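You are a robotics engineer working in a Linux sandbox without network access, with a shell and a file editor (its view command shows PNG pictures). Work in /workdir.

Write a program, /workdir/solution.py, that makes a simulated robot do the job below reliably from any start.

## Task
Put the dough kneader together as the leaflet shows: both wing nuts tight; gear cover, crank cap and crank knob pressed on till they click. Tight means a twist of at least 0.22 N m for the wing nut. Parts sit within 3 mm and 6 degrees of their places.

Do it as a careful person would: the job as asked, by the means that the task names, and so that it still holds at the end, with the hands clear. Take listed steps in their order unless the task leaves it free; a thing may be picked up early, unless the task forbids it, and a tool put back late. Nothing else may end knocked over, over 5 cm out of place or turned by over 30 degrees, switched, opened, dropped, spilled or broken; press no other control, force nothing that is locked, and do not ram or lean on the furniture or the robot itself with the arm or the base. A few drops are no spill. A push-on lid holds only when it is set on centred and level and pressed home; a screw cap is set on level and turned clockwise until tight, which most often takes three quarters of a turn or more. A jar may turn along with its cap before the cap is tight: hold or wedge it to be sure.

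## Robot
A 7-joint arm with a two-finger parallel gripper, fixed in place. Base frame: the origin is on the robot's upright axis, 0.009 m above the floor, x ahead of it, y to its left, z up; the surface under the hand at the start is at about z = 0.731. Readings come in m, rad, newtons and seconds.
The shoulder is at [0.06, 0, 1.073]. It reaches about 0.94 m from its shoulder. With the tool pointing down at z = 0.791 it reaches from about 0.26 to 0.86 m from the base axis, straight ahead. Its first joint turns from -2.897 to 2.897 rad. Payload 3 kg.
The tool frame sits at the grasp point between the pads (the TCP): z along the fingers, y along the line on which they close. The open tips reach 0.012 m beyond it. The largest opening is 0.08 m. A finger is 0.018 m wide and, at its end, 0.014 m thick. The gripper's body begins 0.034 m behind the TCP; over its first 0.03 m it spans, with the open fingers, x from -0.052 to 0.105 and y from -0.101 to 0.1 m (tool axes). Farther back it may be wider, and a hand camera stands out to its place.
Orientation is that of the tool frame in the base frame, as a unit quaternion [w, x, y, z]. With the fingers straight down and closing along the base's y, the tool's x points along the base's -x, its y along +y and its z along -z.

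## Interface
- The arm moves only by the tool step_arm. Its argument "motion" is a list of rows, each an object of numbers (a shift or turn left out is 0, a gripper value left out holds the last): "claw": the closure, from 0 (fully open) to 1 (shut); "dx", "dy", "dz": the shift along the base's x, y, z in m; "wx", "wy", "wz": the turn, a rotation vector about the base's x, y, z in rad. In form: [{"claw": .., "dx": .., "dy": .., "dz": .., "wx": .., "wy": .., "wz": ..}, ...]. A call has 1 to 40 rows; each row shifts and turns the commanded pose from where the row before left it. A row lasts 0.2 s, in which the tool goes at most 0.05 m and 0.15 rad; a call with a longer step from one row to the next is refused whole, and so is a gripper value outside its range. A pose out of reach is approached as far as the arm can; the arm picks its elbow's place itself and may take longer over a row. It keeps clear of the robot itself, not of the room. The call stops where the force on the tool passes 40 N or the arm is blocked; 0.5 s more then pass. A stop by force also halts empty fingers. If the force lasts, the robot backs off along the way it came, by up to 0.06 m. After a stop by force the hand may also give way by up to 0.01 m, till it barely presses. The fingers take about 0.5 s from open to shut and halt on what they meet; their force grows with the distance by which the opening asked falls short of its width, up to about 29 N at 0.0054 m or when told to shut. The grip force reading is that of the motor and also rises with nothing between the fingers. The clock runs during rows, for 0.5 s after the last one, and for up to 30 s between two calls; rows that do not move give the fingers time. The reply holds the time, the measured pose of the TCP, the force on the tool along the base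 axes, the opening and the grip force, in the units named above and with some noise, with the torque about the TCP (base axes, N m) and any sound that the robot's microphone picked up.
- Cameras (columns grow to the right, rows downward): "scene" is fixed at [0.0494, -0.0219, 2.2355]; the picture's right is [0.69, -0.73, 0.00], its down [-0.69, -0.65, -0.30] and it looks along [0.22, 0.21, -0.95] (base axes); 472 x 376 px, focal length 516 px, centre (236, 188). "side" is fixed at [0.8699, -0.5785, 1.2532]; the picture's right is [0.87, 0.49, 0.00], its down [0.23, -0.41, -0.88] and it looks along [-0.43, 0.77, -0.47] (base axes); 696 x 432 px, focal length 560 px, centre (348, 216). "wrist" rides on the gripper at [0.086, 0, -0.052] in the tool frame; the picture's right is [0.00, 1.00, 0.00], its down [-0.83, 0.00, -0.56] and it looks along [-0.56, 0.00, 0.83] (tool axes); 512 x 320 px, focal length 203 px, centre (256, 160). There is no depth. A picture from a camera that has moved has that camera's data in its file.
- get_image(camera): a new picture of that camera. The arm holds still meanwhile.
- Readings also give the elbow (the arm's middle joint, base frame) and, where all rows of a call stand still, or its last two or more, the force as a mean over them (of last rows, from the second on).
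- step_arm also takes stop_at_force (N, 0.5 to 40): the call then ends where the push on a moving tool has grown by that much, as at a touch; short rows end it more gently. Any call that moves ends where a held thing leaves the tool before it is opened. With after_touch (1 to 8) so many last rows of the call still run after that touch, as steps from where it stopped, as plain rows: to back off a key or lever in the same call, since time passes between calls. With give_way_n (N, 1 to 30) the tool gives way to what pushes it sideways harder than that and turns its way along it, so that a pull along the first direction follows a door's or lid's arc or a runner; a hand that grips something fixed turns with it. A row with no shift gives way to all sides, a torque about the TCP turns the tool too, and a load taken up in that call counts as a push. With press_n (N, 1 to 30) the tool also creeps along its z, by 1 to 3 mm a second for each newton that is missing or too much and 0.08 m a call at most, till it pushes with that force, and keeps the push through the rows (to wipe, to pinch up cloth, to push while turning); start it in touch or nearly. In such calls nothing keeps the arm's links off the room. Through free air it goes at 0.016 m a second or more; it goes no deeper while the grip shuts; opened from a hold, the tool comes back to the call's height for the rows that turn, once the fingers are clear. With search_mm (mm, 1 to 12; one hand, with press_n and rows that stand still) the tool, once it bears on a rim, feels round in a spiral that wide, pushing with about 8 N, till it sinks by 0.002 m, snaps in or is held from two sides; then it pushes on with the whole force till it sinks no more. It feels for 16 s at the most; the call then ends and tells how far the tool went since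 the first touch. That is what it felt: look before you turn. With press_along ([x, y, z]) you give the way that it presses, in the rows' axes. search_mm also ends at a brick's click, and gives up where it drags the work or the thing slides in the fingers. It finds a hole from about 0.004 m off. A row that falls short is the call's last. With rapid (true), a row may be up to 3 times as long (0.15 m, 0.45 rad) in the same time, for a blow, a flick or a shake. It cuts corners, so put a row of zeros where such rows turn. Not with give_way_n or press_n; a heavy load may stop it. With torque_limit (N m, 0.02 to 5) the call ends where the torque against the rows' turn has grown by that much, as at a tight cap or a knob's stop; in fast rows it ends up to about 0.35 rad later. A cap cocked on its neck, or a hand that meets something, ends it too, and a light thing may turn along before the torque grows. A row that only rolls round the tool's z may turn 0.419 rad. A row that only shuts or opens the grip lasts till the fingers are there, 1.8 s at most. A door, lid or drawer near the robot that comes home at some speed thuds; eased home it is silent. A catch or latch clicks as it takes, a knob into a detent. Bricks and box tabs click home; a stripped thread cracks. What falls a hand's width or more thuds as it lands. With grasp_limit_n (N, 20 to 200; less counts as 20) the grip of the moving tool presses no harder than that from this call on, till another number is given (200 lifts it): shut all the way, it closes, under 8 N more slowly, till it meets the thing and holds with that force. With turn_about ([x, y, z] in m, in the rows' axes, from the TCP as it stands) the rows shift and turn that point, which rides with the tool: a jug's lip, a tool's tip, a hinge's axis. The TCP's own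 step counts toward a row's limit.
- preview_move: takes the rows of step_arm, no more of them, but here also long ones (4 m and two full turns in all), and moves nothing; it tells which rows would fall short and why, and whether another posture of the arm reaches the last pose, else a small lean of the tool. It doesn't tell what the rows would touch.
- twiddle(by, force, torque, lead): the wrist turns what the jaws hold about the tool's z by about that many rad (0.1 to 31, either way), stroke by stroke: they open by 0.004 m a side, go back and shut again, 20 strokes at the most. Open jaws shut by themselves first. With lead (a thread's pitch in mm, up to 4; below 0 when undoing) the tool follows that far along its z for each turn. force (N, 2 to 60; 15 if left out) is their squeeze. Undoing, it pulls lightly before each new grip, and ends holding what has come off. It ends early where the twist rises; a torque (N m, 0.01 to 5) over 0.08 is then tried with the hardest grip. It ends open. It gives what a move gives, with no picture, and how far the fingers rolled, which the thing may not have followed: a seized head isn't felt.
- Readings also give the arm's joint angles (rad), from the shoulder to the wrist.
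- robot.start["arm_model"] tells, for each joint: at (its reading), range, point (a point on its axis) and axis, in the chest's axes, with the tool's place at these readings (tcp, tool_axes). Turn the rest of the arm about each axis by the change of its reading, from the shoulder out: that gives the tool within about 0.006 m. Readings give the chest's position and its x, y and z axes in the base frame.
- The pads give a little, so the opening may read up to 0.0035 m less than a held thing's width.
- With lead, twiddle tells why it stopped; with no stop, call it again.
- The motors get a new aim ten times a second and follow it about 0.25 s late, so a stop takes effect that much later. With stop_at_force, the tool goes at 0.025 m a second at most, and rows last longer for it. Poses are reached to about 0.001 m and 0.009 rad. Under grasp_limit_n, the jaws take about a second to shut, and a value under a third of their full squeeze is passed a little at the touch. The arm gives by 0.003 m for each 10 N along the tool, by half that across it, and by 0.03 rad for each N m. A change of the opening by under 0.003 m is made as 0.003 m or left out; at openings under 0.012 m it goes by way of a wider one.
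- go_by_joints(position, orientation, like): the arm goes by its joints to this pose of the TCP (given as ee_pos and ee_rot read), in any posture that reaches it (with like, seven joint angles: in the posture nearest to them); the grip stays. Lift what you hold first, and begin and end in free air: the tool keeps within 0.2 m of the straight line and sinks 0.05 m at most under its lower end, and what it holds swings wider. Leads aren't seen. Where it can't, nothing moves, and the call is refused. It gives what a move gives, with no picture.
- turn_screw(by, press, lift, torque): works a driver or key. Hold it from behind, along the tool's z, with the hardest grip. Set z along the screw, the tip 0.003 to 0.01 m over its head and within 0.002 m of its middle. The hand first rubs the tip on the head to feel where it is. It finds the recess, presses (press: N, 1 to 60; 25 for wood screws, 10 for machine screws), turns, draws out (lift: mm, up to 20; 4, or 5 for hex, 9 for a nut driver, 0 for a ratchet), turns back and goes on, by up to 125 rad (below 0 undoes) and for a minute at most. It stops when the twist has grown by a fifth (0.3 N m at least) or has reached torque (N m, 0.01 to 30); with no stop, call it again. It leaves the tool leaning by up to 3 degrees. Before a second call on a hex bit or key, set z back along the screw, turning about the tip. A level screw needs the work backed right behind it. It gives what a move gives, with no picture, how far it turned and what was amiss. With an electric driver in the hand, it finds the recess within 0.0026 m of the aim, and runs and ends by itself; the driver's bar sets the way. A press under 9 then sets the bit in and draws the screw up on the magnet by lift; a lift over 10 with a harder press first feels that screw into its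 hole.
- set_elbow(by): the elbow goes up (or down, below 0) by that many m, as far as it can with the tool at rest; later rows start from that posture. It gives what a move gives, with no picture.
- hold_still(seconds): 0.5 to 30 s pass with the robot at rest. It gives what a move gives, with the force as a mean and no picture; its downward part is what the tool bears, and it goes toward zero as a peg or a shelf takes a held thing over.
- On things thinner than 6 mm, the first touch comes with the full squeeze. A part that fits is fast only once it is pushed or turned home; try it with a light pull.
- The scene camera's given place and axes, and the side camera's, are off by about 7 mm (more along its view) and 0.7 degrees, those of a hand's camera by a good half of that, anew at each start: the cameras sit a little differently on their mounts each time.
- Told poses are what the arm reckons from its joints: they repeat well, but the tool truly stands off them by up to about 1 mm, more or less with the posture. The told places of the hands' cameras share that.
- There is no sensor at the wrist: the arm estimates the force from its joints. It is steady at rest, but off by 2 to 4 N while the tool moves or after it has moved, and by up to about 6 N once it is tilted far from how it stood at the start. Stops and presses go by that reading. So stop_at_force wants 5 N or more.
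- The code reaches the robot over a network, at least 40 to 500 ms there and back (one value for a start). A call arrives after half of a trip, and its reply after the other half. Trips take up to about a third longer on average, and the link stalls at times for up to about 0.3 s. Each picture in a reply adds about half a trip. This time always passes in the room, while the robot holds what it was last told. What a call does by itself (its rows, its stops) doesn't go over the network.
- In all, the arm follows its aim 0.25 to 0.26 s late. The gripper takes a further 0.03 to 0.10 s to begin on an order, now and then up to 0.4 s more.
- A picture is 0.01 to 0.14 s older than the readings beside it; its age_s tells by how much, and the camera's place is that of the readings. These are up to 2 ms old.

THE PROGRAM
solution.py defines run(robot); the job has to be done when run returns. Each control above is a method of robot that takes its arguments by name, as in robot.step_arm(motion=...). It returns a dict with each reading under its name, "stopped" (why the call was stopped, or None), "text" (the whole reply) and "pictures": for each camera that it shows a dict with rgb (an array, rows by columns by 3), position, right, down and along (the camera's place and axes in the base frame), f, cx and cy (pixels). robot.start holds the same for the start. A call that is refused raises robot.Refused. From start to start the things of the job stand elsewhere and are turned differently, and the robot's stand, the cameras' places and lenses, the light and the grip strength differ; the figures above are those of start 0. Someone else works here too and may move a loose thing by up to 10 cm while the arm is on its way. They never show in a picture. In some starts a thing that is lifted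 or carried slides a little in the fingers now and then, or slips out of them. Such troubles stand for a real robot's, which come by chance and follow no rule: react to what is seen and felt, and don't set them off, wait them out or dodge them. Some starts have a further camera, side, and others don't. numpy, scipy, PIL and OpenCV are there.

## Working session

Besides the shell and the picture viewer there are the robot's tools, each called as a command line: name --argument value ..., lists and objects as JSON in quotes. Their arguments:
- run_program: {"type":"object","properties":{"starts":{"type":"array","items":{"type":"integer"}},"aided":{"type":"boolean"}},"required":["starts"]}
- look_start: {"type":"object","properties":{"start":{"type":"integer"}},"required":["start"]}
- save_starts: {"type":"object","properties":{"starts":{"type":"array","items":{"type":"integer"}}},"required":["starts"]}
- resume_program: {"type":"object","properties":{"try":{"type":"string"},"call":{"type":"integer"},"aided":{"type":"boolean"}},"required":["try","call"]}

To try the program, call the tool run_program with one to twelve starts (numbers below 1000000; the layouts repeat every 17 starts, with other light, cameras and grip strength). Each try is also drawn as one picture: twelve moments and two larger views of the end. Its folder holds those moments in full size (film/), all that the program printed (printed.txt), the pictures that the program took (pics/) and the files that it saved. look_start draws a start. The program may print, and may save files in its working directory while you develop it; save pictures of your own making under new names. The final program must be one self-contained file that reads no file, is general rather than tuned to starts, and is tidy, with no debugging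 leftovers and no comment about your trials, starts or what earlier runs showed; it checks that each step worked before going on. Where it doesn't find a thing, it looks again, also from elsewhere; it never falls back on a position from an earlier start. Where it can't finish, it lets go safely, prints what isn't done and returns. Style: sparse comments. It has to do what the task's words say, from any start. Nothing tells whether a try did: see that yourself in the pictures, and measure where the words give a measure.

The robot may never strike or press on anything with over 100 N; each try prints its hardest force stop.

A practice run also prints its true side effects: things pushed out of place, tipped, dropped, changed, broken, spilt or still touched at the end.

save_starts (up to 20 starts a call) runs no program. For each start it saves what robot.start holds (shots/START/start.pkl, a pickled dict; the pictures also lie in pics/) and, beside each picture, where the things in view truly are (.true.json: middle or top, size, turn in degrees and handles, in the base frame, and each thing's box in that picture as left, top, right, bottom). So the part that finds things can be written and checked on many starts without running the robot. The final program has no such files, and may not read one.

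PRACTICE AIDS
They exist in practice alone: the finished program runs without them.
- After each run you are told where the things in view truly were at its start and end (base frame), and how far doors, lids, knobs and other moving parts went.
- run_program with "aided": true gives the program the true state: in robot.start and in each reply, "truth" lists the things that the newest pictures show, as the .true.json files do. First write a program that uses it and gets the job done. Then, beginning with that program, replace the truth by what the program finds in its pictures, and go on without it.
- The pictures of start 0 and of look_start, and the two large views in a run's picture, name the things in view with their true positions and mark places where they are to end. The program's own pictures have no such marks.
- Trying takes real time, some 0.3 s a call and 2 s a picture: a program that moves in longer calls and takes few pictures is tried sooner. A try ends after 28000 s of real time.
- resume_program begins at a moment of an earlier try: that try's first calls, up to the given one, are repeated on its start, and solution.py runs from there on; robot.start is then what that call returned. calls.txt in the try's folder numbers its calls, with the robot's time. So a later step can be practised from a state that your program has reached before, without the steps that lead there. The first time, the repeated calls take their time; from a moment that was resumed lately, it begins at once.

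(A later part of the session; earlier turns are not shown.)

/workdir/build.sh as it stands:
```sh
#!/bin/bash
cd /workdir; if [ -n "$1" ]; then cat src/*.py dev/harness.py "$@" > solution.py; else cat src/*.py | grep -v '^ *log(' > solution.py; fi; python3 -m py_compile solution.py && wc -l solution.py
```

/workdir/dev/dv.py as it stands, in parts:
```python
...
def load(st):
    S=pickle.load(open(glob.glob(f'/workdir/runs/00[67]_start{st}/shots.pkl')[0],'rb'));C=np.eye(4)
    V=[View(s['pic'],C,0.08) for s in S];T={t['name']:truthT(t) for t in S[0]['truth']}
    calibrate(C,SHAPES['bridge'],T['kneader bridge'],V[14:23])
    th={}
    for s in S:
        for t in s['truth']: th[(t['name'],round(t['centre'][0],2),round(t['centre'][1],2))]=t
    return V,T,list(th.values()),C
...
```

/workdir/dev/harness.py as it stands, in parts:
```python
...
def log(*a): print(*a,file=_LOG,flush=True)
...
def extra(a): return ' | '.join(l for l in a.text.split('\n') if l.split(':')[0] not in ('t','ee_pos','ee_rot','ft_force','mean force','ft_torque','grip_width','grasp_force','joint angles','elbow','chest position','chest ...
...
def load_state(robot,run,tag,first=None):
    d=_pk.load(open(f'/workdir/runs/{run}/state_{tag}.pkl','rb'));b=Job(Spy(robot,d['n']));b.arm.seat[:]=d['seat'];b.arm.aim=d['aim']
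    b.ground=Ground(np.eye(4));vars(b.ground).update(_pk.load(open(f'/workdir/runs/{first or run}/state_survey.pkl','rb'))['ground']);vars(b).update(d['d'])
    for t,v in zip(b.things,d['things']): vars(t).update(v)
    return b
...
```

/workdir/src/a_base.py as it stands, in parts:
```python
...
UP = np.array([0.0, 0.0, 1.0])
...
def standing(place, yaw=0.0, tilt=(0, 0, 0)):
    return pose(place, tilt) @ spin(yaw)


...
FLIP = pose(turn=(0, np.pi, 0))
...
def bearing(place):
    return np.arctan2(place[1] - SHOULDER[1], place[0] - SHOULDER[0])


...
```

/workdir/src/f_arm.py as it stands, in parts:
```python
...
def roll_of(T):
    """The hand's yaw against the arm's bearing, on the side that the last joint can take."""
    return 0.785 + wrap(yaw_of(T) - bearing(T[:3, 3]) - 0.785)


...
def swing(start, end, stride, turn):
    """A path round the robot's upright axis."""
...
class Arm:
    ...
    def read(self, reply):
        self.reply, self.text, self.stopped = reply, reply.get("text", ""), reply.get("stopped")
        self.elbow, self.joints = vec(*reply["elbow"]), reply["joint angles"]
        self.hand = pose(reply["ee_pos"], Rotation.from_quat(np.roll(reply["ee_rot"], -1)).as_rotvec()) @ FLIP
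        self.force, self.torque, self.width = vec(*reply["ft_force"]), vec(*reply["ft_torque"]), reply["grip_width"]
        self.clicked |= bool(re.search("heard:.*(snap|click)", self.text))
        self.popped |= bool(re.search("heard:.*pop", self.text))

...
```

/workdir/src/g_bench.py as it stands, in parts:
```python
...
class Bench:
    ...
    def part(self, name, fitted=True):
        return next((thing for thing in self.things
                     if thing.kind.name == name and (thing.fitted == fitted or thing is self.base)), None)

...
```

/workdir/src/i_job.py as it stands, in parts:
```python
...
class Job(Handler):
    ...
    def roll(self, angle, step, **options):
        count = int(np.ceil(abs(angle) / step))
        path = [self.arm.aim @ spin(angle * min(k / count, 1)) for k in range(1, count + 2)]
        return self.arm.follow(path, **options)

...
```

```bash
cd /workdir && awk '/== state 1 /{p=1} p' runs/054_start143/log.txt | cut -c1-420; n=$(grep "== state 1 " runs/054_start143/log.txt | awk '{print $5}'); awk -v n=$n '/^# /{p=($2>n && $2<n+22)} p' runs/054_start143/texts.txt | grep -v "chest\|^$\|mean force\|ft_torque\|grasp_force\|grip_width\|joints allow\|taken" | cut -c1-400
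```

```text
== state 1 call 120 pic 44 t 219.2 cpu 35 MB 263 22:00:05
  closeup blade [-0.41  0.03 -1.03] yaw -0.0 tilt [0. 0.] 1.05
  grasp blade -0.6 [  0.  -0. -49.] yaw -30.0 tilt [ 0. -0.] cost 0.0 roll 0.18 lean 0 w 22 True
  in place blade [ 0.03 -0.04  0.  ] yaw -0.0 tilt [0. 0.] 1.23
  blocked [ -7.53 -35.77 142.69] yaw 123.1 tilt [ 0. -0.] out of reach, approached as far as the arm can: row 1 (row 1: the arm would meet the robot's body; short by 0.004 m and 0.052 rad)
TROUBLE something is in the way of the fingers out of reach, approached as far as the arm can: row 1 (row 1: the arm would meet the robot's body; short by 0.007 m and 0.122 rad)
  review base [-0.08 -0.12 -0.02] yaw 0.1 tilt [ 0. -0.] 0.79
  review shaft [-0.48  1.03 30.13] yaw -61.5 tilt [ 0. -0.] 0.98
  closeup blade [ 0.4  -0.36  1.09] yaw 0.1 tilt [ 0. -0.] 1.14
  grasp blade 5.5 [ 11.13   0.   -47.53] yaw -120.0 tilt [  0. -15.] cost 2.6 roll 1.75 lean 15 w 22 True
   tight [-14.51   0.    54.14] yaw -0.0 tilt [ 0. -0.]
  in place blade [ 0.37  0.26 -0.05] yaw -0.1 tilt [0. 0.] 1.24
  closed 10.0 0.0212 [-0.2  2.1  0.6] [-0.23 -0.03  0.25] yaw -0.1 tilt [0.1 0.1]
   track [0.12 0.02 0.03] yaw -0.1 tilt [-0.1 -0. ] [0.66 0.66 0.66 0.5  0.66 0.66] 0.0212
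   tight [-4.15  0.03 15.45] yaw 0.0 tilt [ 0. -0.]
   track [0.07 0.01 0.16] yaw -0.1 tilt [-0.1 -0.2] [0.69 0.69 0.69 0.41 0.69 0.69] 0.0212
  in place base [ 0.15  0.2  -0.  ] yaw -0.0 tilt [0. 0.] 1.10
   track [0.12 0.05 0.16] yaw -0.2 tilt [-0.1 -0.2] [0.69 0.69 0.69 0.41 0.69 0.69] 0.0212
  settled [ -0.33   1.24 108.44] yaw -0.3 tilt [-0.1  0.1] [-0.25  1.11  0.  ]
  lower 0 [-0.05  0.14 44.04] yaw 0.2 tilt [-0.1  0.1] [-1.8  1.7  1.4] 
   track [-0.    0.04  0.18] yaw -0.2 tilt [-0.2 -0.5] [0.63 0.63 0.63 0.39 0.63 0.63] 0.0212
  review base [ 0.55  0.2  -0.04] yaw -0.1 tilt [0. 0.] 0.79
  review blade [-0.38  0.74 34.09] yaw 0.0 tilt [0. 0.] 0.95
  PLACED blade [-0.21  0.8   0.09] 5.723699192841311e-08 0.9542117197546259
# 121 step_arm {'motion': 20, 'rapid': True} 
 t: 223.7
ee_pos: [-0.1481, 0.3962, 0.939]
ee_rot: [0.0, 0.616, 0.788, -0.001]
ft_force: [-0.9, 0.9, 0.2]
joint angles: [2.548, -0.096, -0.501, 2.553, -0.072, 0.675, -2.852]
elbow: [0.0471, 0.056, 1.3939]
out of reach, approached as far as the arm can: row 9 (row 9: the arm would meet the robot's body; short by 0.047 m and 0.105 rad)
# 122 get_image {'camera': 'wrist'} 
# 123 step_arm {'motion': 20, 'rapid': True} 
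 t: 225.8
ee_pos: [-0.1557, 0.392, 0.9387]
ee_rot: [0.0, 0.767, 0.641, 0.0]
ft_force: [-0.2, 1.4, 1.1]
joint angles: [2.838, -0.117, -0.773, 2.552, -0.129, 0.677, -2.365]
elbow: [0.0559, 0.0621, 1.3938]
out of reach, approached as far as the arm can: row 4 (row 4: the arm would meet the robot's body; short by 0.003 m and 0.157 rad)
# 124 get_image {'camera': 'wrist'} 
# 125 step_arm {'motion': 26, 'rapid': True} 
 t: 227.2
ee_pos: [-0.1567, 0.3913, 0.9386]
ee_rot: [0.0, 0.783, 0.622, 0.0]
ft_force: [-0.9, 1.1, 0.8]
joint angles: [2.829, -0.115, -0.763, 2.552, -0.126, 0.675, -2.314]
elbow: [0.0559, 0.0608, 1.394]
out of reach, approached as far as the arm can: row 3 (row 3: the arm would meet the robot's body; short by 0.002 m and 0.227 rad)
# 126 get_image {'camera': 'wrist'} 
# 127 step_arm {'motion': 22, 'rapid': True} 
 t: 230.4
ee_pos: [-0.1567, 0.3913, 0.9385]
ee_rot: [0.0, 0.783, 0.622, 0.0]
ft_force: [-1.1, 1.1, 1.0]
joint angles: [2.829, -0.115, -0.764, 2.552, -0.126, 0.675, -2.316]
elbow: [0.0559, 0.0608, 1.394]
out of reach, approached as far as the arm can: row 3 (row 3: the arm would meet the robot's body; short by 0.005 m and 0.262 rad)
# 128 get_image {'camera': 'wrist'} 
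# 129 step_arm {'motion': 40, 'stop_at_force': 12} 
 t: 231.4
ee_pos: [-0.1567, 0.3913, 0.9385]
ee_rot: [0.0, 0.783, 0.622, 0.0]
ft_force: [-0.7, 0.8, 1.0]
joint angles: [2.829, -0.115, -0.764, 2.552, -0.126, 0.675, -2.316]
elbow: [0.0559, 0.0608, 1.394]
out of reach, approached as far as the arm can: row 1 (row 1: the arm would meet the robot's body; short by 0.004 m and 0.052 rad)
# 130 step_arm {'motion': 40, 'stop_at_force': 12} 
 t: 232.2
ee_pos: [-0.1567, 0.3913, 0.9385]
ee_rot: [0.0, 0.783, 0.622, 0.0]
ft_force: [-1.0, 0.9, 0.9]
joint angles: [2.829, -0.115, -0.764, 2.552, -0.126, 0.675, -2.316]
elbow: [0.0559, 0.0608, 1.394]
out of reach, approached as far as the arm can: row 1 (row 1: the arm would meet the robot's body; short by 0.004 m and 0.052 rad)
# 131 step_arm {'motion': 40, 'stop_at_force': 12} 
 t: 233.0
ee_pos: [-0.1567, 0.3913, 0.9385]
ee_rot: [0.0, 0.783, 0.622, 0.0]
ft_force: [-0.8, 1.2, 1.0]
joint angles: [2.829, -0.115, -0.764, 2.552, -0.126, 0.675, -2.316]
elbow: [0.0559, 0.0608, 1.394]
out of reach, approached as far as the arm can: row 1 (row 1: the arm would meet the robot's body; short by 0.004 m and 0.052 rad)
# 132 step_arm {'motion': 40, 'stop_at_force': 12} 
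 t: 233.8
ee_pos: [-0.1567, 0.3913, 0.9385]
ee_rot: [0.0, 0.783, 0.622, 0.0]
ft_force: [-0.9, 1.1, 0.8]
joint angles: [2.829, -0.115, -0.764, 2.552, -0.126, 0.675, -2.316]
elbow: [0.0559, 0.0608, 1.394]
out of reach, approached as far as the arm can: row 1 (row 1: the arm would meet the robot's body; short by 0.004 m and 0.052 rad)
# 133 step_arm {'motion': 40, 'stop_at_force': 12} 
 t: 234.6
ee_pos: [-0.1567, 0.3913, 0.9385]
ee_rot: [0.0, 0.783, 0.622, 0.0]
ft_force: [-0.8, 1.0, 1.1]
joint angles: [2.829, -0.115, -0.764, 2.552, -0.126, 0.675, -2.316]
elbow: [0.0559, 0.0608, 1.394]
out of reach, approached as far as the arm can: row 1 (row 1: the arm would meet the robot's body; short by 0.004 m and 0.052 rad)
# 134 step_arm {'motion': 19} 
 t: 235.4
ee_pos: [-0.1567, 0.3913, 0.9385]
ee_rot: [0.0, 0.783, 0.622, 0.0]
ft_force: [-1.0, 1.0, 0.9]
joint angles: [2.829, -0.115, -0.764, 2.552, -0.126, 0.675, -2.316]
elbow: [0.0559, 0.0608, 1.394]
out of reach, approached as far as the arm can: row 1 (row 1: the arm would meet the robot's body; short by 0.007 m and 0.122 rad)
# 135 step_arm {'motion': 16, 'rapid': True} 
 t: 239.3
ee_pos: [0.2078, 0.4287, 0.9329]
ee_rot: [-0.001, 0.88, 0.476, -0.001]
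ft_force: [-1.2, 0.5, -0.2]
joint angles: [2.201, -0.094, -0.972, 2.534, -0.124, 0.665, -2.805]
elbow: [0.105, 0.0529, 1.392]
# 136 get_image {'camera': 'wrist'} 
# 137 step_arm {'motion': 17, 'rapid': True} 
 t: 243.5
ee_pos: [0.2078, 0.4285, 0.8931]
ee_rot: [-0.002, 0.851, -0.525, -0.001]
ft_force: [-0.7, 0.7, -0.9]
joint angles: [1.929, 0.052, -0.682, 2.555, 0.066, 0.543, -0.846]
elbow: [0.0809, 0.093, 1.385]
# 138 get_image {'camera': 'wrist'} 
# 139 step_arm {'motion': 14, 'rapid': True} 
 t: 247.1
ee_pos: [0.2067, 0.4289, 0.8928]
ee_rot: [0.002, 0.03, 1.0, 0.001]
ft_force: [0.4, 0.3, 0.0]
joint angles: [1.908, 0.051, -0.658, 2.557, 0.054, 0.541, 1.262]
elbow: [0.0809, 0.093, 1.385]
# 140 get_image {'camera': 'wrist'} 
# 141 step_arm {'motion': 17, 'rapid': True} 
 t: 252.9
ee_pos: [-0.1641, 0.3864, 0.9365]
ee_rot: [-0.002, -0.386, 0.922, 0.002]
ft_force: [-0.9, 0.9, 0.5]
joint angles: [-0.023, 0.159, 2.101, 2.555, -0.215, 0.674, 1.461]
elbow: [0.0699, 0.0709, 1.392]
out of reach, approached as far as the arm can: row 10 (row 10: the arm would meet the robot's body; short by 0.028 m and 0.07 rad)
```

```bash
cd /workdir && for r in runs/0[345]*_start*; do [ -f $r/texts.txt ] && n=$(grep -c "out of reach" $r/texts.txt) && echo "$r L$(( ${r##*start} % 17 )) $n: $(grep 'out of reach' $r/texts.txt | sed 's/.*(row [0-9]*: //; s/; short.*//' | sort | uniq -c | tr '\n' ';' | cut -c1-200)"; done; awk '/^# /{p=($2>140 && $2<158)} p' runs/054_start143/texts.txt | grep -v "chest\|^$\|mean force\|ft_torque\|grasp_force\|grip_width\|joints allow\|taken\|ft_force\| t:\|ee_rot" | cut -c1-400
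```

```text
runs/030_start51 L0 23:      23 out of reach, approached as far as the arm can: row 1;
runs/030_start52 L1 13:      13 out of reach, approached as far as the arm can: row 1;
runs/030_start53 L2 16:      16 out of reach, approached as far as the arm can: row 1;
runs/030_start54 L3 31:      31 out of reach, approached as far as the arm can: row 1;
runs/030_start55 L4 15:      15 out of reach, approached as far as the arm can: row 1;
runs/030_start57 L6 24:      24 out of reach, approached as far as the arm can: row 1;
runs/030_start58 L7 44:      37 out of reach, approached as far as the arm can: row 1;      7 the arm would meet the robot's body;
runs/030_start60 L9 28:      28 out of reach, approached as far as the arm can: row 1;
runs/030_start62 L11 31:      31 out of reach, approached as far as the arm can: row 1;
runs/030_start64 L13 40:      40 out of reach, approached as far as the arm can: row 1;
runs/030_start66 L15 30:      30 out of reach, approached as far as the arm can: row 1;
runs/030_start67 L16 24:      24 out of reach, approached as far as the arm can: row 1;
runs/031_start58 L7 1:       1 out of reach, approached as far as the arm can: row 1;
runs/033_start1 L1 7:       7 out of reach, approached as far as the arm can: row 1;
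runs/033_start10 L10 12:      12 out of reach, approached as far as the arm can: row 1;
runs/033_start11 L11 14:      14 out of reach, approached as far as the arm can: row 1;
runs/033_start14 L14 15:      15 out of reach, approached as far as the arm can: row 1;
runs/033_start15 L15 14:      14 out of reach, approached as far as the arm can: row 1;
runs/033_start2 L2 25:      25 out of reach, approached as far as the arm can: row 1;
runs/033_start3 L3 18:      18 out of reach, approached as far as the arm can: row 1;
runs/033_start4 L4 11:      11 out of reach, approached as far as the arm can: row 1;
runs/033_start5 L5 11:      11 out of reach, approached as far as the arm can: row 1;
runs/033_start6 L6 18:      18 out of reach, approached as far as the arm can: row 1;
runs/033_start7 L7 13:      13 out of reach, approached as far as the arm can: row 1;
runs/033_start8 L8 12:      12 out of reach, approached as far as the arm can: row 1;
runs/034_start68 L0 18:      18 out of reach, approached as far as the arm can: row 1;
runs/034_start69 L1 15:      15 out of reach, approached as far as the arm can: row 1;
runs/034_start70 L2 19:      19 out of reach, approached as far as the arm can: row 1;
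runs/034_start71 L3 29:      29 out of reach, approached as far as the arm can: row 1;
runs/034_start72 L4 14:      14 out of reach, approached as far as the arm can: row 1;
runs/034_start73 L5 23:      23 out of reach, approached as far as the arm can: row 1;
runs/034_start74 L6 29:      29 out of reach, approached as far as the arm can: row 1;
runs/034_start75 L7 17:      17 out of reach, approached as far as the arm can: row 1;
runs/034_start76 L8 18:      18 out of reach, approached as far as the arm can: row 1;
runs/034_start77 L9 34:      34 out of reach, approached as far as the arm can: row 1;
runs/034_start78 L10 19:      19 out of reach, approached as far as the arm can: row 1;
runs/034_start79 L11 25:      25 out of reach, approached as far as the arm can: row 1;
runs/035_start75 L7 25:      25 out of reach, approached as far as the arm can: row 1;
runs/035_start80 L12 28:      28 out of reach, approached as far as the arm can: row 1;
runs/035_start81 L13 47:      47 out of reach, approached as far as the arm can: row 1;
runs/035_start82 L14 33:      33 out of reach, approached as far as the arm can: row 1;
runs/035_start83 L15 19:      19 out of reach, approached as far as the arm can: row 1;
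runs/035_start84 L16 25:      25 out of reach, approached as far as the arm can: row 1;
runs/035_start85 L0 23:      23 out of reach, approached as far as the arm can: row 1;
runs/035_start86 L1 13:      13 out of reach, approached as far as the arm can: row 1;
runs/035_start87 L2 19:      19 out of reach, approached as far as the arm can: row 1;
runs/035_start88 L3 40:      40 out of reach, approached as far as the arm can: row 1;
runs/035_start89 L4 13:      13 out of reach, approached as far as the arm can: row 1;
runs/035_start90 L5 19:      19 out of reach, approached as far as the arm can: row 1;
runs/037_start102 L0 19:      19 out of reach, approached as far as the arm can: row 1;
runs/037_start93 L8 56:      56 out of reach, approached as far as the arm can: row 1;
runs/037_start99 L14 41:      41 out of reach, approached as far as the arm can: row 1;
runs/039_start93 L8 17:      17 out of reach, approached as far as the arm can: row 1;
runs/040_start102 L0 12:      12 out of reach, approached as far as the arm can: row 1;
runs/041_start102 L0 12:      12 out of reach, approached as far as the arm can: row 1;
runs/042_start103 L1 22:      22 out of reach, approached as far as the arm can: row 1;
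runs/042_start104 L2 22:      22 out of reach, approached as far as the arm can: row 1;
runs/042_start105 L3 31:      31 out of reach, approached as far as the arm can: row 1;
runs/042_start106 L4 14:      14 out of reach, approached as far as the arm can: row 1;
runs/042_start107 L5 17:      17 out of reach, approached as far as the arm can: row 1;
runs/042_start108 L6 29:      29 out of reach, approached as far as the arm can: row 1;
runs/042_start109 L7 21:      21 out of reach, approached as far as the arm can: row 1;
runs/042_start110 L8 19:      19 out of reach, approached as far as the arm can: row 1;
runs/042_start111 L9 37:      37 out of reach, approached as far as the arm can: row 1;
runs/042_start112 L10 20:      20 out of reach, approached as far as the arm can: row 1;
runs/042_start113 L11 37:      37 out of reach, approached as far as the arm can: row 1;
runs/042_start99 L14 19:      19 out of reach, approached as far as the arm can: row 1;
runs/044_start116 L14 12:      12 out of reach, approached as far as the arm can: row 1;
runs/044_start117 L15 19:      19 out of reach, approached as far as the arm can: row 1;
runs/044_start118 L16 20:      20 out of reach, approached as far as the arm can: row 1;
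runs/050_start116 L14 2:       2 out of reach, approached as far as the arm can: row 1;
runs/051_start116 L14 18:      18 out of reach, approached as far as the arm can: row 1;
runs/051_start126 L7 31:      31 out of reach, approached as far as the arm can: row 1;
runs/051_start127 L8 18:      18 out of reach, approached as far as the arm can: row 1;
runs/051_start128 L9 29:      29 out of reach, approached as far as the arm can: row 1;
runs/051_start129 L10 18:      18 out of reach, approached as far as the arm can: row 1;
runs/051_start130 L11 24:      24 out of reach, approached as far as the arm can: row 1;
runs/051_start131 L12 20:      20 out of reach, approached as far as the arm can: row 1;
runs/051_start132 L13 40:      40 out of reach, approached as far as the arm can: row 1;
runs/051_start133 L14 16:      16 out of reach, approached as far as the arm can: row 1;
runs/051_start134 L15 22:      22 out of reach, approached as far as the arm can: row 1;
runs/051_start135 L16 14:      14 out of reach, approached as far as the arm can: row 1;
runs/051_start136 L0 24:      24 out of reach, approached as far as the arm can: row 1;
runs/054_start143 L7 22:      11 out of reach, approached as far as the arm can: row 1;     11 the arm would meet the robot's body;
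# 141 step_arm {'motion': 17, 'rapid': True} 
ee_pos: [-0.1641, 0.3864, 0.9365]
joint angles: [-0.023, 0.159, 2.101, 2.555, -0.215, 0.674, 1.461]
elbow: [0.0699, 0.0709, 1.392]
out of reach, approached as far as the arm can: row 10 (row 10: the arm would meet the robot's body; short by 0.028 m and 0.07 rad)
# 142 get_image {'camera': 'wrist'} 
# 143 step_arm {'motion': 15, 'rapid': True} 
ee_pos: [-0.1875, 0.3719, 0.9562]
joint angles: [0.311, 0.436, 1.834, 2.512, -0.583, 0.841, -0.375]
elbow: [0.144, 0.111, 1.3692]
# 144 get_image {'camera': 'wrist'} 
# 145 step_arm {'motion': 14, 'rapid': True} 
ee_pos: [-0.1875, 0.3721, 0.9661]
joint angles: [0.466, 0.895, 1.754, 2.456, -0.988, 1.162, -2.194]
elbow: [0.2359, 0.1791, 1.2821]
# 146 get_image {'camera': 'wrist'} 
# 147 set_elbow {'by': 0.3} 
ee_pos: [-0.1877, 0.3719, 0.9659]
joint angles: [0.192, 0.368, 1.955, 2.517, -0.468, 0.822, -2.555]
elbow: [0.129, 0.0912, 1.3791]
out of reach, approached as far as the arm can: row 1
# 148 step_arm {'motion': 16, 'rapid': True} 
ee_pos: [-0.1939, 0.3657, 0.8821]
joint angles: [0.709, 1.204, 1.578, 2.475, -1.511, 1.478, -0.723]
elbow: [0.23, 0.2541, 1.187]
# 149 step_arm {'motion': 16, 'stop_at_force': 12} 
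ee_pos: [-0.1941, 0.366, 0.8259]
joint angles: [0.763, 1.241, 1.428, 2.463, -1.639, 1.421, -0.682]
elbow: [0.222, 0.268, 1.1651]
# 150 get_image {'camera': 'wrist'} 
# 151 step_arm {'motion': 11, 'stop_at_force': 12} 
ee_pos: [-0.1886, 0.3715, 0.797]
joint angles: [0.784, 1.264, 1.353, 2.442, -1.707, 1.401, -0.675]
elbow: [0.2201, 0.2741, 1.151]
# 152 step_arm {'motion': 1} 
ee_pos: [-0.1885, 0.3715, 0.797]
joint angles: [0.784, 1.264, 1.353, 2.442, -1.707, 1.401, -0.675]
elbow: [0.2198, 0.273, 1.151]
# 153 step_arm {'motion': 9} 
ee_pos: [-0.1882, 0.371, 0.8516]
joint angles: [0.726, 1.222, 1.496, 2.468, -1.583, 1.452, -0.714]
elbow: [0.2293, 0.26, 1.175]
# 154 get_image {'camera': 'wrist'} 
# 155 step_arm {'motion': 30, 'rapid': False} 
ee_pos: [0.2074, 0.4295, 0.9694]
joint angles: [-0.168, 1.173, 1.73, 2.241, -1.103, 1.693, 0.216]
elbow: [0.356, 0.033, 1.2082]
# 156 step_arm {'motion': 6, 'stop_at_force': 12} 
ee_pos: [0.2069, 0.4298, 0.9535]
joint angles: [-0.162, 1.176, 1.695, 2.253, -1.127, 1.667, 0.222]
elbow: [0.3569, 0.0339, 1.2041]
# 157 get_image {'camera': 'wrist'} 
```

```bash
cd /workdir && ls runs/054_start143/pics | head -5; cat runs/054_start143/pics/000_scene.json; ls shots | head -30; python3 - <<'E'
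import pickle,glob
for st in (0,7):
    d=pickle.load(open(f'/workdir/shots/{st}/start.pkl','rb'))
    print(d.keys()); print(d['arm_model']); print(d['pictures']['scene']['position'])
E
python3 - <<'E'
import cv2,glob,numpy as np
ims=[cv2.resize(cv2.imread(f'/workdir/shots/{s}/pics/000_scene.png'),(378,301)) for s in (0,1,2,3,4,5,6,7,8,9,10,11)]
cv2.imwrite('/workdir/tmp/w.png',np.vstack([np.hstack(ims[i:i+4]) for i in (0,4,8)]))
E
```

```text
000_scene.json
000_scene.png
000_side.json
000_side.png
000_wrist.json
{"position": [0.7296, 0.583, 2.2157], "right": [-0.2962, 0.9551, 0.0], "down": [0.9052, 0.2807, -0.3191], "along": [-0.3048, -0.0945, -0.9477], "f": 516.5, "cx": 236.0, "cy": 188.0, "age_s": 0.089}0
1
10
102
103
104
105
106
107
108
109
11
110
111
112
113
116
117
118
12
13
14
15
16
2
3
4
5
6
7
dict_keys(['stopped', 'text', 't', 'ee_pos', 'ee_rot', 'ft_force', 'ft_torque', 'grip_width', 'grasp_force', 'joint angles', 'elbow', 'chest position', 'chest axes', 'pictures', 'arm_model'])
{'at': [0.52761, -0.21572, 0.00593, 2.36702, 0.00175, 0.99047, 0.53233], 'range': [[-2.86234, 2.86234], [-1.72788, 1.72788], [-2.86234, 2.86234], [0.10472, 3.03687], [-2.86234, 2.86234], [-0.57596, 3.12414], [-3.64774, 2.07694]], 'point': [[0.06, 0.0, 0.0], [0.06, 0.0, 0.0], [0.0015, -0.0341, 0.3087], [0.0709, 0.0069, 0.3263], [0.3865, 0.1931, 0.1848], [0.3865, 0.1931, 0.1848], [0.4623, 0.2378, 0.0778]], 'axis': [[0.0, 0.0, 1.0], [-0.5035, 0.864, 0.0], [-0.185, -0.1078, 0.9768], [-0.5085, 0.8611, -0.0013], [0.7204, 0.4246, -0.5484], [-0.5077, 0.8615, 0.0002], [-0.0001, 0.0001, -1.0]], 'slides': [False, False, False, False, False, False, False], 'tcp': [0.4623, 0.2378, -0.0222], 'tool_axes': [[-1.0, -0.0002, 0.0001], [-0.0002, 1.0, 0.0001], [-0.0001, 0.0001, -1.0]]}
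[ 0.0494 -0.0219  2.2355]
dict_keys(['stopped', 'text', 't', 'ee_pos', 'ee_rot', 'ft_force', 'ft_torque', 'grip_width', 'grasp_force', 'joint angles', 'elbow', 'chest position', 'chest axes', 'pictures', 'arm_model'])
{'at': [-1.01281, -0.32236, -0.03944, 2.61625, -0.01658, 0.84718, -1.03899], 'range': [[-2.86234, 2.86234], [-1.72788, 1.72788], [-2.86234, 2.86234], [0.10472, 3.03687], [-2.86234, 2.86234], [-0.57596, 3.12414], [-3.64774, 2.07694]], 'point': [[0.06, 0.0, 0.0], [0.06, 0.0, 0.0], [0.007, 0.0849, 0.2997], [0.0456, 0.0169, 0.3258], [0.218, -0.279, 0.1335], [0.218, -0.279, 0.1335], [0.2627, -0.3549, 0.0266]], 'axis': [[0.0, 0.0, 1.0], [0.8483, 0.5294, 0.0], [-0.1677, 0.2687, 0.9485], [0.8675, 0.4973, 0.0125], [0.38, -0.6462, -0.6618], [0.8621, 0.5068, 0.0001], [0.0003, -0.0003, -1.0]], 'slides': [False, False, False, False, False, False, False], 'tcp': [0.2627, -0.355, -0.0734], 'tool_axes': [[-1.0, 0.0003, -0.0003], [0.0003, 1.0, -0.0003], [0.0003, -0.0003, -1.0]]}
[0.2985 0.0945 1.928 ]
```

View /workdir/tmp/w.png

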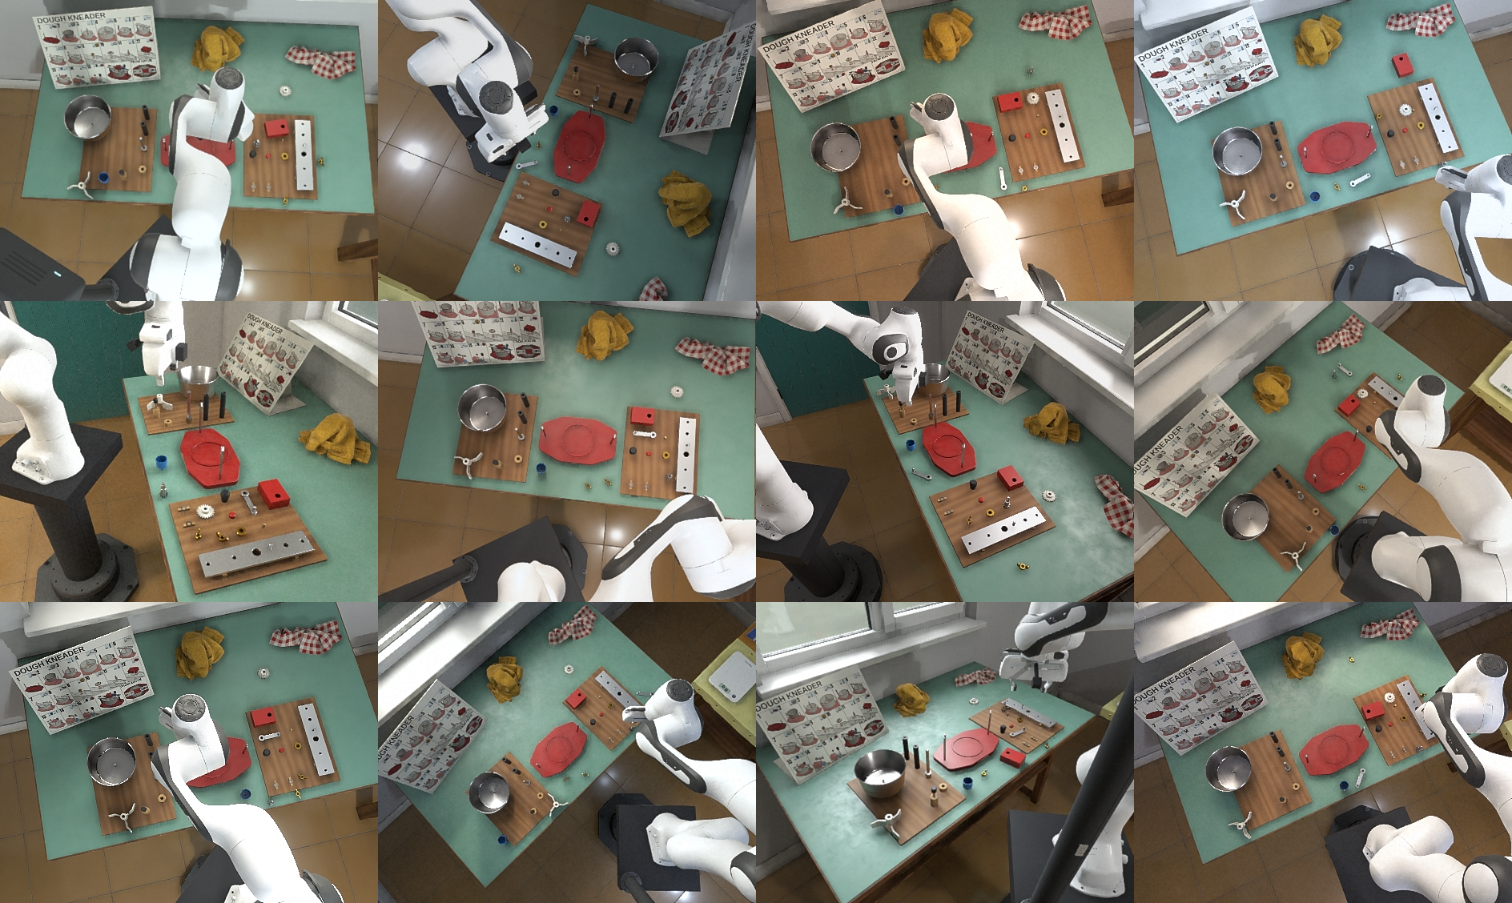

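```bash
cd /workdir && grep -B14 "robot's body" runs/030_start58/texts.txt | grep "^#\|ee_pos\|joint angles\|elbow\|body" | cut -c1-200; tail -3 runs/030_start58/log.txt; echo; grep -B14 "robot's body" runs/054_start143/texts.txt | grep "^#" ; awk '/^# /{p=($2<45)} p' runs/054_start143/texts.txt | grep "^#\|ee_pos\|joint angles\|elbow:" | grep -v get_image | paste - - - - | cut -c1-220
python3 - <<'E'
import glob,re,numpy as np
out=[]
for f in glob.glob('/workdir/runs/0*/log.txt'):
    l=open(f).readline()
    if l.startswith('base'):
        v=[float(x) for x in re.findall(r'-?\d+\.?\d*',l)];st=int(f.split('start')[1].split('/')[0]);out.append((round(np.degrees(np.arctan2(v[1],v[0]-60))),round(np.hypot(v[1],v[0]-60)),st,st%17))
d={o[2]:o for o in out};print(sorted(d.values()))
E
cat > tmp/res.py <<'E'
def run(robot):
    b=load_state(robot,'054_start143',1);a=b.arm;a.aim=a.hand
    def rep(tag): print(tag,a.hand[:3,3].round(3),'roll %.2f'%roll_of(a.hand),np.round(a.joints,2),a.elbow.round(3),extra(a))
    rep('start')
    p=b.part('blade',False).top+0.13*UP
    T=standing(p,bearing(p)+0.8)
    def prev(tag,path):
        rows,_=a.rows(path);print(tag,robot.preview_move(motion=rows[:40])['text'][:500])
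    prev('direct',swing(a.aim,T,0.06,0.3))
    prev('fine',swing(a.aim,T,0.002,0.07))
    a.read(robot.set_elbow(by=-0.1));a.aim=a.hand;rep('elbow down')
    prev('direct',swing(a.aim,T,0.06,0.3))
    a.read(robot.set_elbow(by=0.3));a.aim=a.hand;rep('elbow up')
    q=Rotation.from_matrix((T@FLIP)[:3,:3]).as_quat()
    try:
        a.read(robot.go_by_joints(position=list(map(float,T[:3,3])),orientation=list(map(float,np.roll(q,1)))));a.aim=a.hand;rep('gbj')
    except robot.Refused as e: print('refused',e)
E
./build.sh tmp/res.py
```

```text
# 74 get_image {'camera': 'wrist'} 
# 75 step_arm {'motion': 20, 'rapid': True} 
ee_pos: [-0.1435, 0.5948, 0.9193]
joint angles: [-0.972, -0.436, 2.85, 1.899, 0.166, 0.833, -3.005]
elbow: [-0.036, 0.183, 1.326]
out of reach, approached as far as the arm can: row 11 (row 11: the arm would meet the robot's body; short by 0.022 m and 0.035 rad)
# 76 get_image {'camera': 'wrist'} 
# 77 step_arm {'motion': 18, 'rapid': True} 
ee_pos: [-0.1452, 0.5952, 0.9201]
joint angles: [-0.97, -0.436, 2.852, 1.897, 0.168, 0.831, -2.71]
elbow: [-0.0371, 0.183, 1.3262]
out of reach, approached as far as the arm can: row 4 (row 4: the arm would meet the robot's body; short by 0.003 m and 0.297 rad)
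# 78 get_image {'camera': 'wrist'} 
# 79 step_arm {'motion': 24, 'rapid': True} 
ee_pos: [-0.1455, 0.5951, 0.9203]
joint angles: [-0.995, -0.435, 2.878, 1.894, 0.152, 0.836, -2.393]
elbow: [-0.0341, 0.184, 1.326]
out of reach, approached as far as the arm can: row 5 (row 5: the arm would meet the robot's body; short by 0.002 m and 0.297 rad)
stopped in row 5: the arm was blocked (arm near the robot's body); the commanded pose is now the measured one
# 87 step_arm {'motion': 20, 'rapid': True} 
ee_pos: [-0.1411, 0.5954, 0.9203]
joint angles: [-0.977, -0.433, 2.854, 1.902, 0.162, 0.829, 1.199]
elbow: [-0.035, 0.1818, 1.327]
out of reach, approached as far as the arm can: row 11 (row 11: the arm would meet the robot's body; short by 0.022 m and 0.035 rad)
# 88 get_image {'camera': 'wrist'} 
# 89 step_arm {'motion': 19, 'rapid': True} 
ee_pos: [-0.1443, 0.5953, 0.9205]
joint angles: [-0.995, -0.433, 2.878, 1.899, 0.15, 0.829, 0.942]
elbow: [-0.033, 0.1832, 1.3269]
out of reach, approached as far as the arm can: row 4 (row 4: the arm would meet the robot's body; short by 0.003 m and 0.262 rad)
# 90 get_image {'camera': 'wrist'} 
# 91 step_arm {'motion': 25, 'rapid': True} 
ee_pos: [-0.1479, 0.5954, 0.9201]
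joint angles: [-0.991, -0.436, 2.878, 1.894, 0.152, 0.831, 0.38]
elbow: [-0.035, 0.184, 1.326]
out of reach, approached as far as the arm can: row 5 (row 5: the arm would meet the robot's body; short by 0.001 m and 0.279 rad)
# 418 step_arm {'motion': 23, 'press_n': 5} 
ee_pos: [0.0894, 0.454, 0.8938]
joint angles: [-0.138, -0.482, 1.703, 2.499, 0.778, 0.735, 0.368]
elbow: [-0.0831, 0.1021, 1.3481]
stopped in row 19: the arm was blocked (arm near the robot's body); the commanded pose is now the measured one
# 838 get_image {'camera': 'wrist'} 
# 839 step_arm {'motion': 15, 'rapid': True} 
ee_pos: [-0.0375, 0.2936, 0.8237]
joint angles: [1.848, -0.044, 0.049, 2.978, 0.044, 0.241, -0.595]
elbow: [0.0369, 0.0651, 1.3922]
out of reach, approached as far as the arm can: row 12 (row 12: the arm would meet the robot's body; short by 0.007 m and 0.0 rad)
  review bridge [  0.3    0.58 124.9 ] yaw 0.4 tilt [ 0. -0.]
  review knob [ 98.85   0.57 175.48] yaw -67.1 tilt [1.  4.2] 0.96
ALL DONE

# 120 get_image {'camera': 'wrist'} 
# 121 step_arm {'motion': 20, 'rapid': True} 
# 122 get_image {'camera': 'wrist'} 
# 123 step_arm {'motion': 20, 'rapid': True} 
# 124 get_image {'camera': 'wrist'} 
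# 125 step_arm {'motion': 26, 'rapid': True} 
# 126 get_image {'camera': 'wrist'} 
# 127 step_arm {'motion': 22, 'rapid': True} 
# 128 get_image {'camera': 'wrist'} 
# 129 step_arm {'motion': 40, 'stop_at_force': 12} 
# 130 step_arm {'motion': 40, 'stop_at_force': 12} 
# 131 step_arm {'motion': 40, 'stop_at_force': 12} 
# 132 step_arm {'motion': 40, 'stop_at_force': 12} 
# 133 step_arm {'motion': 40, 'stop_at_force': 12} 
# 134 step_arm {'motion': 19} 
# 140 get_image {'camera': 'wrist'} 
# 141 step_arm {'motion': 17, 'rapid': True} 
# 2 step_arm {'motion': 6, 'rapid': True} 	ee_pos: [0.207, 0.4474, 0.9948]	joint angles: [0.89, -0.138, 0.335, 2.435, 0.194, 0.836, 1.534]	elbow: [0.06, 0.0429, 1.3971]
# 4 step_arm {'motion': 8, 'rapid': True} 	ee_pos: [0.2595, 0.3529, 1.0022]	joint angles: [0.901, -0.229, 0.154, 2.477, 0.037, 1.093, -0.033]	elbow: [0.055, 0.0142, 1.399]
# 6 step_arm {'motion': 8, 'rapid': True} 	ee_pos: [0.3676, 0.3617, 0.9941]	joint angles: [0.904, -0.117, -0.01, 2.423, -0.138, 0.833, -1.574]	elbow: [0.089, 0.0349, 1.3962]
# 8 step_arm {'motion': 8, 'rapid': True} 	ee_pos: [0.3125, 0.4423, 1.0072]	joint angles: [1.162, -0.14, -0.11, 2.51, -0.119, 0.475, -2.909]	elbow: [0.0829, 0.03, 1.397]
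# 10 step_arm {'motion': 2} 	ee_pos: [0.3125, 0.4422, 1.0072]	joint angles: [1.162, -0.14, -0.11, 2.51, -0.119, 0.475, -2.909]	elbow: [0.0829, 0.03, 1.397]
# 11 step_arm {'motion': 12, 'rapid': True} 	ee_pos: [0.2312, 0.5319, 0.9561]	joint angles: [1.33, 0.414, -0.08, 1.758, 0.028, 1.405, -0.023]	elbow: [0.1151, 0.195, 1.329]
# 13 step_arm {'motion': 6, 'rapid': True} 	ee_pos: [0.0376, 0.5938, 0.9566]	joint angles: [1.557, 0.52, 0.065, 1.587, -0.03, 1.466, 0.016]	elbow: [0.0578, 0.2288, 1.3059]
# 15 step_arm {'motion': 6, 'rapid': True} 	ee_pos: [-0.1837, 0.6201, 0.9567]	joint angles: [1.81, 0.806, 0.216, 1.122, -0.136, 1.658, 0.07]	elbow: [-0.0249, 0.2719, 1.233]
# 17 step_arm {'motion': 6, 'rapid': True} 	ee_pos: [-0.2856, 0.4366, 0.9566]	joint angles: [1.936, 0.424, 0.347, 1.772, -0.127, 1.401, 0.089]	elbow: [-0.038, 0.1772, 1.329]
# 19 step_arm {'motion': 6, 'rapid': True} 	ee_pos: [-0.1212, 0.3403, 0.9562]	joint angles: [0.394, 0.522, 1.709, 2.396, -0.459, 1.328, 0.398]	elbow: [0.165, 0.132, 1.3531]
# 20 set_elbow {'by': 0.3} 	ee_pos: [-0.1213, 0.3406, 0.956]	joint angles: [0.157, 0.194, 1.916, 2.417, -0.169, 1.23, 0.145]	elbow: [0.081, 0.0819, 1.388]
# 22 step_arm {'motion': 6, 'rapid': True} 	ee_pos: [0.0581, 0.3054, 0.9559]	joint angles: [-0.469, 0.606, 2.04, 2.637, -0.459, 1.333, 0.424]	elbow: [0.2259, -0.002, 1.3539]
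# 23 set_elbow {'by': 0.3} 	ee_pos: [0.0578, 0.3053, 0.9558]	joint angles: [-0.862, 0.375, 2.431, 2.656, -0.218, 1.239, 0.197]	elbow: [0.138, -0.009, 1.39]
# 25 step_arm {'motion': 6, 'rapid': True} 	ee_pos: [0.2374, 0.2633, 0.9558]	joint angles: [-1.236, 0.426, 2.211, 2.623, -0.312, 1.251, 0.283]	elbow: [0.1512, -0.0589, 1.3811]
# 26 set_elbow {'by': 0.3} 	ee_pos: [0.2371, 0.2636, 0.956]	joint angles: [-1.63, 0.302, 2.609, 2.632, -0.145, 1.211, 0.131]	elbow: [0.0999, -0.0277, 1.3959]
# 28 step_arm {'motion': 6, 'rapid': True} 	ee_pos: [0.4148, 0.224, 0.9562]	joint angles: [-1.593, -0.054, 2.152, 2.304, 0.038, 1.243, -0.04]	elbow: [0.1299, 0.0611, 1.386]
# 30 step_arm {'motion': 6, 'rapid': True} 	ee_pos: [0.6225, 0.1884, 0.9556]	joint angles: [-2.166, -0.693, 2.304, 1.574, 0.424, 1.539, -0.284]	elbow: [0.2481, 0.1681, 1.281]
# 31 set_elbow {'by': 0.3} 	ee_pos: [0.6224, 0.188, 0.9557]	joint angles: [-2.375, -0.585, 2.592, 1.587, 0.253, 1.491, -0.173]	elbow: [0.2579, 0.131, 1.298]
# 33 step_arm {'motion': 5, 'rapid': True} 	ee_pos: [0.665, 0.3266, 0.9756]	joint angles: [-2.124, -0.74, 2.41, 1.393, 0.471, 1.339, -0.251]	elbow: [0.2431, 0.1909, 1.2649]
# 34 set_elbow {'by': 0.3} 	ee_pos: [0.6655, 0.3267, 0.9757]	joint angles: [-2.375, -0.642, 2.777, 1.401, 0.218, 1.285, -0.12]	elbow: [0.2612, 0.1528, 1.2799]
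# 36 step_arm {'motion': 5, 'rapid': True} 	ee_pos: [0.5253, 0.3638, 0.9563]	joint angles: [-1.89, -0.641, 2.403, 1.588, 0.356, 1.517, -0.243]	elbow: [0.1868, 0.2079, 1.2902]
# 37 set_elbow {'by': 0.3} 	ee_pos: [0.5257, 0.3642, 0.9564]	joint angles: [-2.229, -0.531, 2.838, 1.599, 0.131, 1.471, -0.093]	elbow: [0.2189, 0.1651, 1.306]
# 39 step_arm {'motion': 6, 'rapid': True} 	ee_pos: [0.3723, 0.4182, 0.9556]	joint angles: [-1.56, -0.393, 2.426, 1.918, 0.229, 1.367, -0.178]	elbow: [0.1119, 0.179, 1.3408]
# 40 set_elbow {'by': 0.3} 	ee_pos: [0.3728, 0.4191, 0.9558]	joint angles: [-1.78, -0.34, 2.672, 1.918, 0.14, 1.351, -0.108]	elbow: [0.1331, 0.1629, 1.346]
# 42 step_arm {'motion': 6, 'rapid': True} 	ee_pos: [0.4357, 0.5782, 0.9784]	joint angles: [-1.621, -0.712, 2.424, 1.428, 0.456, 1.285, -0.255]	elbow: [0.1271, 0.251, 1.2719]
# 43 set_elbow {'by': 0.3} 	ee_pos: [0.4357, 0.5783, 0.9787]	joint angles: [-1.908, -0.609, 2.827, 1.443, 0.185, 1.227, -0.112]	elbow: [0.1652, 0.2227, 1.287]
[(-47, 432, 50, 16), (-47, 433, 84, 16), (-47, 435, 118, 16), (-46, 431, 67, 16), (-46, 434, 16, 16), (-46, 434, 135, 16), (-44, 433, 62, 11), (-43, 433, 79, 11), (-43, 435, 130, 11), (-29, 421, 109, 7), (-29, 422, 75, 7), (-29, 423, 7, 7), (-29, 423, 126, 7), (-8, 426, 15, 15), (-8, 427, 66, 15), (-8, 430, 83, 15), (-8, 430, 117, 15), (-7, 428, 134, 15), (7, 420, 11, 11), (21, 478, 21, 4), (21, 479, 4, 4), (21, 479, 55, 4), (21, 479, 72, 4), (21, 479, 89, 4), (21, 482, 106, 4), (26, 451, 69, 1), (26, 453, 18, 1), (26, 453, 103, 1), (26, 454, 1, 1), (26, 454, 52, 1), (26, 454, 86, 1), (30, 912, 47, 13), (38, 464, 34, 0), (39, 456, 102, 0), (39, 460, 85, 0), (39, 461, 136, 0), (39, 462, 0, 0), (39, 462, 17, 0), (39, 463, 51, 0), (39, 463, 68, 0), (40, 597, 23, 6), (40, 599, 57, 6), (40, 600, 6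, 6), (40, 600, 40, 6), (40, 600, 74, 6), (40, 603, 108, 6), (44, 527, 112, 10), (44, 530, 44, 10), (44, 530, 78, 10), (44, 530, 129, 10), (44, 531, 27, 10), (44, 532, 10, 10), (50, 530, 2, 2), (50, 531, 36, 2), (50, 531, 70, 2), (50, 533, 19, 2), (50, 533, 53, 2), (50, 533, 87, 2), (50, 533, 104, 2), (50, 595, 54, 3), (51, 571, 12, 12), (51, 575, 46, 12), (51, 575, 80, 12), (51, 575, 131, 12), (51, 594, 3, 3), (51, 597, 71, 3), (51, 598, 20, 3), (51, 598, 37, 3), (51, 598, 88, 3), (51, 599, 105, 3), (52, 513, 42, 8), (52, 514, 8, 8), (52, 514, 25, 8), (52, 514, 76, 8), (52, 514, 110, 8), (52, 515, 93, 8), (52, 515, 127, 8), (52, 519, 90, 5), (52, 522, 5, 5), (52, 522, 107, 5), (52, 524, 39, 5), (52, 524, 73, 5), (53, 521, 22, 5), (54, 604, 43, 9), (54, 605, 26, 9), (54, 605, 128, 9), (54, 606, 111, 9), (54, 607, 60, 9), (55, 604, 9, 9), (55, 606, 77, 9), (55, 619, 30, 13), (55, 619, 64, 13), (55, 619, 81, 13), (55, 620, 13, 13), (55, 620, 132, 13), (58, 444, 113, 11), (66, 445, 116, 14), (66, 446, 14, 14), (66, 447, 99, 14), (66, 448, 48, 14), (66, 449, 133, 14), (66, 454, 82, 14), (71, 453, 24, 7), (71, 453, 58, 7), (71, 453, 143, 7)]
2166 solution.py
```

resume_program --try "054_start143" --call 121

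```text
start 143: the program ran to its end; ended at 231 s after 6 calls; force stops 0; side effects: none; picture: runs/055_start143/film.png
truly, at the start (base frame, m): kneader base middle [0.207, 0.429, 0.81], turned -12.0 degrees; kneader bowl middle [-0.164, 0.598, 0.792], turned 157.0 degrees; drive shaft middle [0.007, 0.47, 0.812], turned -13.0 degrees; dough blade middle [-0.186, 0.382, 0.772], turned 103.0 degrees; pillar sleeve middle [0.036, 0.597, 0.799], turned -13.0 degrees; pillar sleeve middle [0.021, 0.533, 0.799], turned -13.0 degrees; kneader bridge middle [0.588, 0.342, 0.773], turned 77.0 degrees; post washer middle [0.378, 0.256, 0.756], turned -13.0 degrees; post washer middle [0.432, 0.244, 0.756], turned -13.0 degrees; brass bush middle [0.517, 0.347, 0.755], turned -13.0 degrees; large gear middle [0.542, 0.48, 0.756], turned -13.0 degrees; steel pinion middle [0.557, 0.635, 0.767], turned 159.0 degrees; kneader crank middle [0.611, 0.61, 0.752], turned 78.0 degrees; breaker rod middle [-0.081, 0.378, 0.787], turned -13.0 degrees; water dripper middle [-0.037, 0.292, 0.761], turned -96.0 degrees; wing nut middle [0.168, 0.28, 0.748], turned -88.0 degrees
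truly, at the end (base frame, m): kneader base middle [0.207, 0.429, 0.81], turned -12.0 degrees; kneader bowl middle [0.206, 0.43, 0.804], turned 149.0 degrees; drive shaft middle [0.207, 0.43, 0.834], turned -71.0 degrees; dough blade middle [-0.186, 0.382, 0.772], turned 103.0 degrees; pillar sleeve middle [0.036, 0.597, 0.799], turned -13.0 degrees; pillar sleeve middle [0.021, 0.533, 0.799], turned -13.0 degrees; kneader bridge middle [0.588, 0.342, 0.773], turned 77.0 degrees; post washer middle [0.378, 0.256, 0.756], turned -13.0 degrees; post washer middle [0.432, 0.244, 0.756], turned -13.0 degrees; brass bush middle [0.517, 0.347, 0.755], turned -13.0 degrees; large gear middle [0.542, 0.48, 0.756], turned -13.0 degrees; steel pinion middle [0.557, 0.635, 0.767], turned 159.0 degrees; kneader crank middle [0.611, 0.61, 0.752], turned 78.0 degrees; breaker rod middle [-0.081, 0.378, 0.787], turned -13.0 degrees; water dripper middle [-0.037, 0.292, 0.761], turned -96.0 degrees; wing nut middle [0.168, 0.28, 0.748], turned -88.0 degrees
start [-0.15  0.4   0.94] roll 2.90 [ 2.55 -0.1  -0.5   2.55 -0.07  0.68 -2.85] [0.05 0.06 1.39] out of reach, approached as far as the arm can: row 9 (row 9: the arm would meet the robot's body; short by 0.047 m and 0.105 rad)
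direct would fall short: row 2, 3, 4, 5, 6, 7 (row 2: the arm would meet the robot's body; short by 0.004 m and 0.175 rad; another posture of the arm reaches the last pose)
fine would fall short: row 6, 7, 8, 9, 10, 11, 12, 13, 14, 15, 16, 17, 18, 19, 20, 21, 22, 23, 24, 25, 26, 27, 28, 29 (row 6: the arm would meet the robot's body; short by 0.002 m and 0.07 rad; another posture of the arm reaches the last pose)
elbow down [-0.15  0.4   0.94] roll 2.90 [ 2.55 -0.1  -0.5   2.55 -0.07  0.68 -2.85] [0.05 0.06 1.39] out of reach, approached as far as the arm can: row 1
direct would fall short: row 2, 3, 4, 5, 6, 7 (row 2: the arm would meet the robot's body; short by 0.004 m and 0.175 rad; another posture of the arm reaches the last pose)
elbow up [-0.15  0.4   0.94] roll 2.90 [ 2.55 -0.1  -0.5   2.55 -0.07  0.68 -2.85] [0.05 0.06 1.39] out of reach, approached as far as the arm can: row 1
gbj [-0.19  0.37  0.93] roll 0.80 [ 0.51  0.74  1.63  2.48 -0.95  0.98 -0.13] [0.2  0.17 1.31]
```

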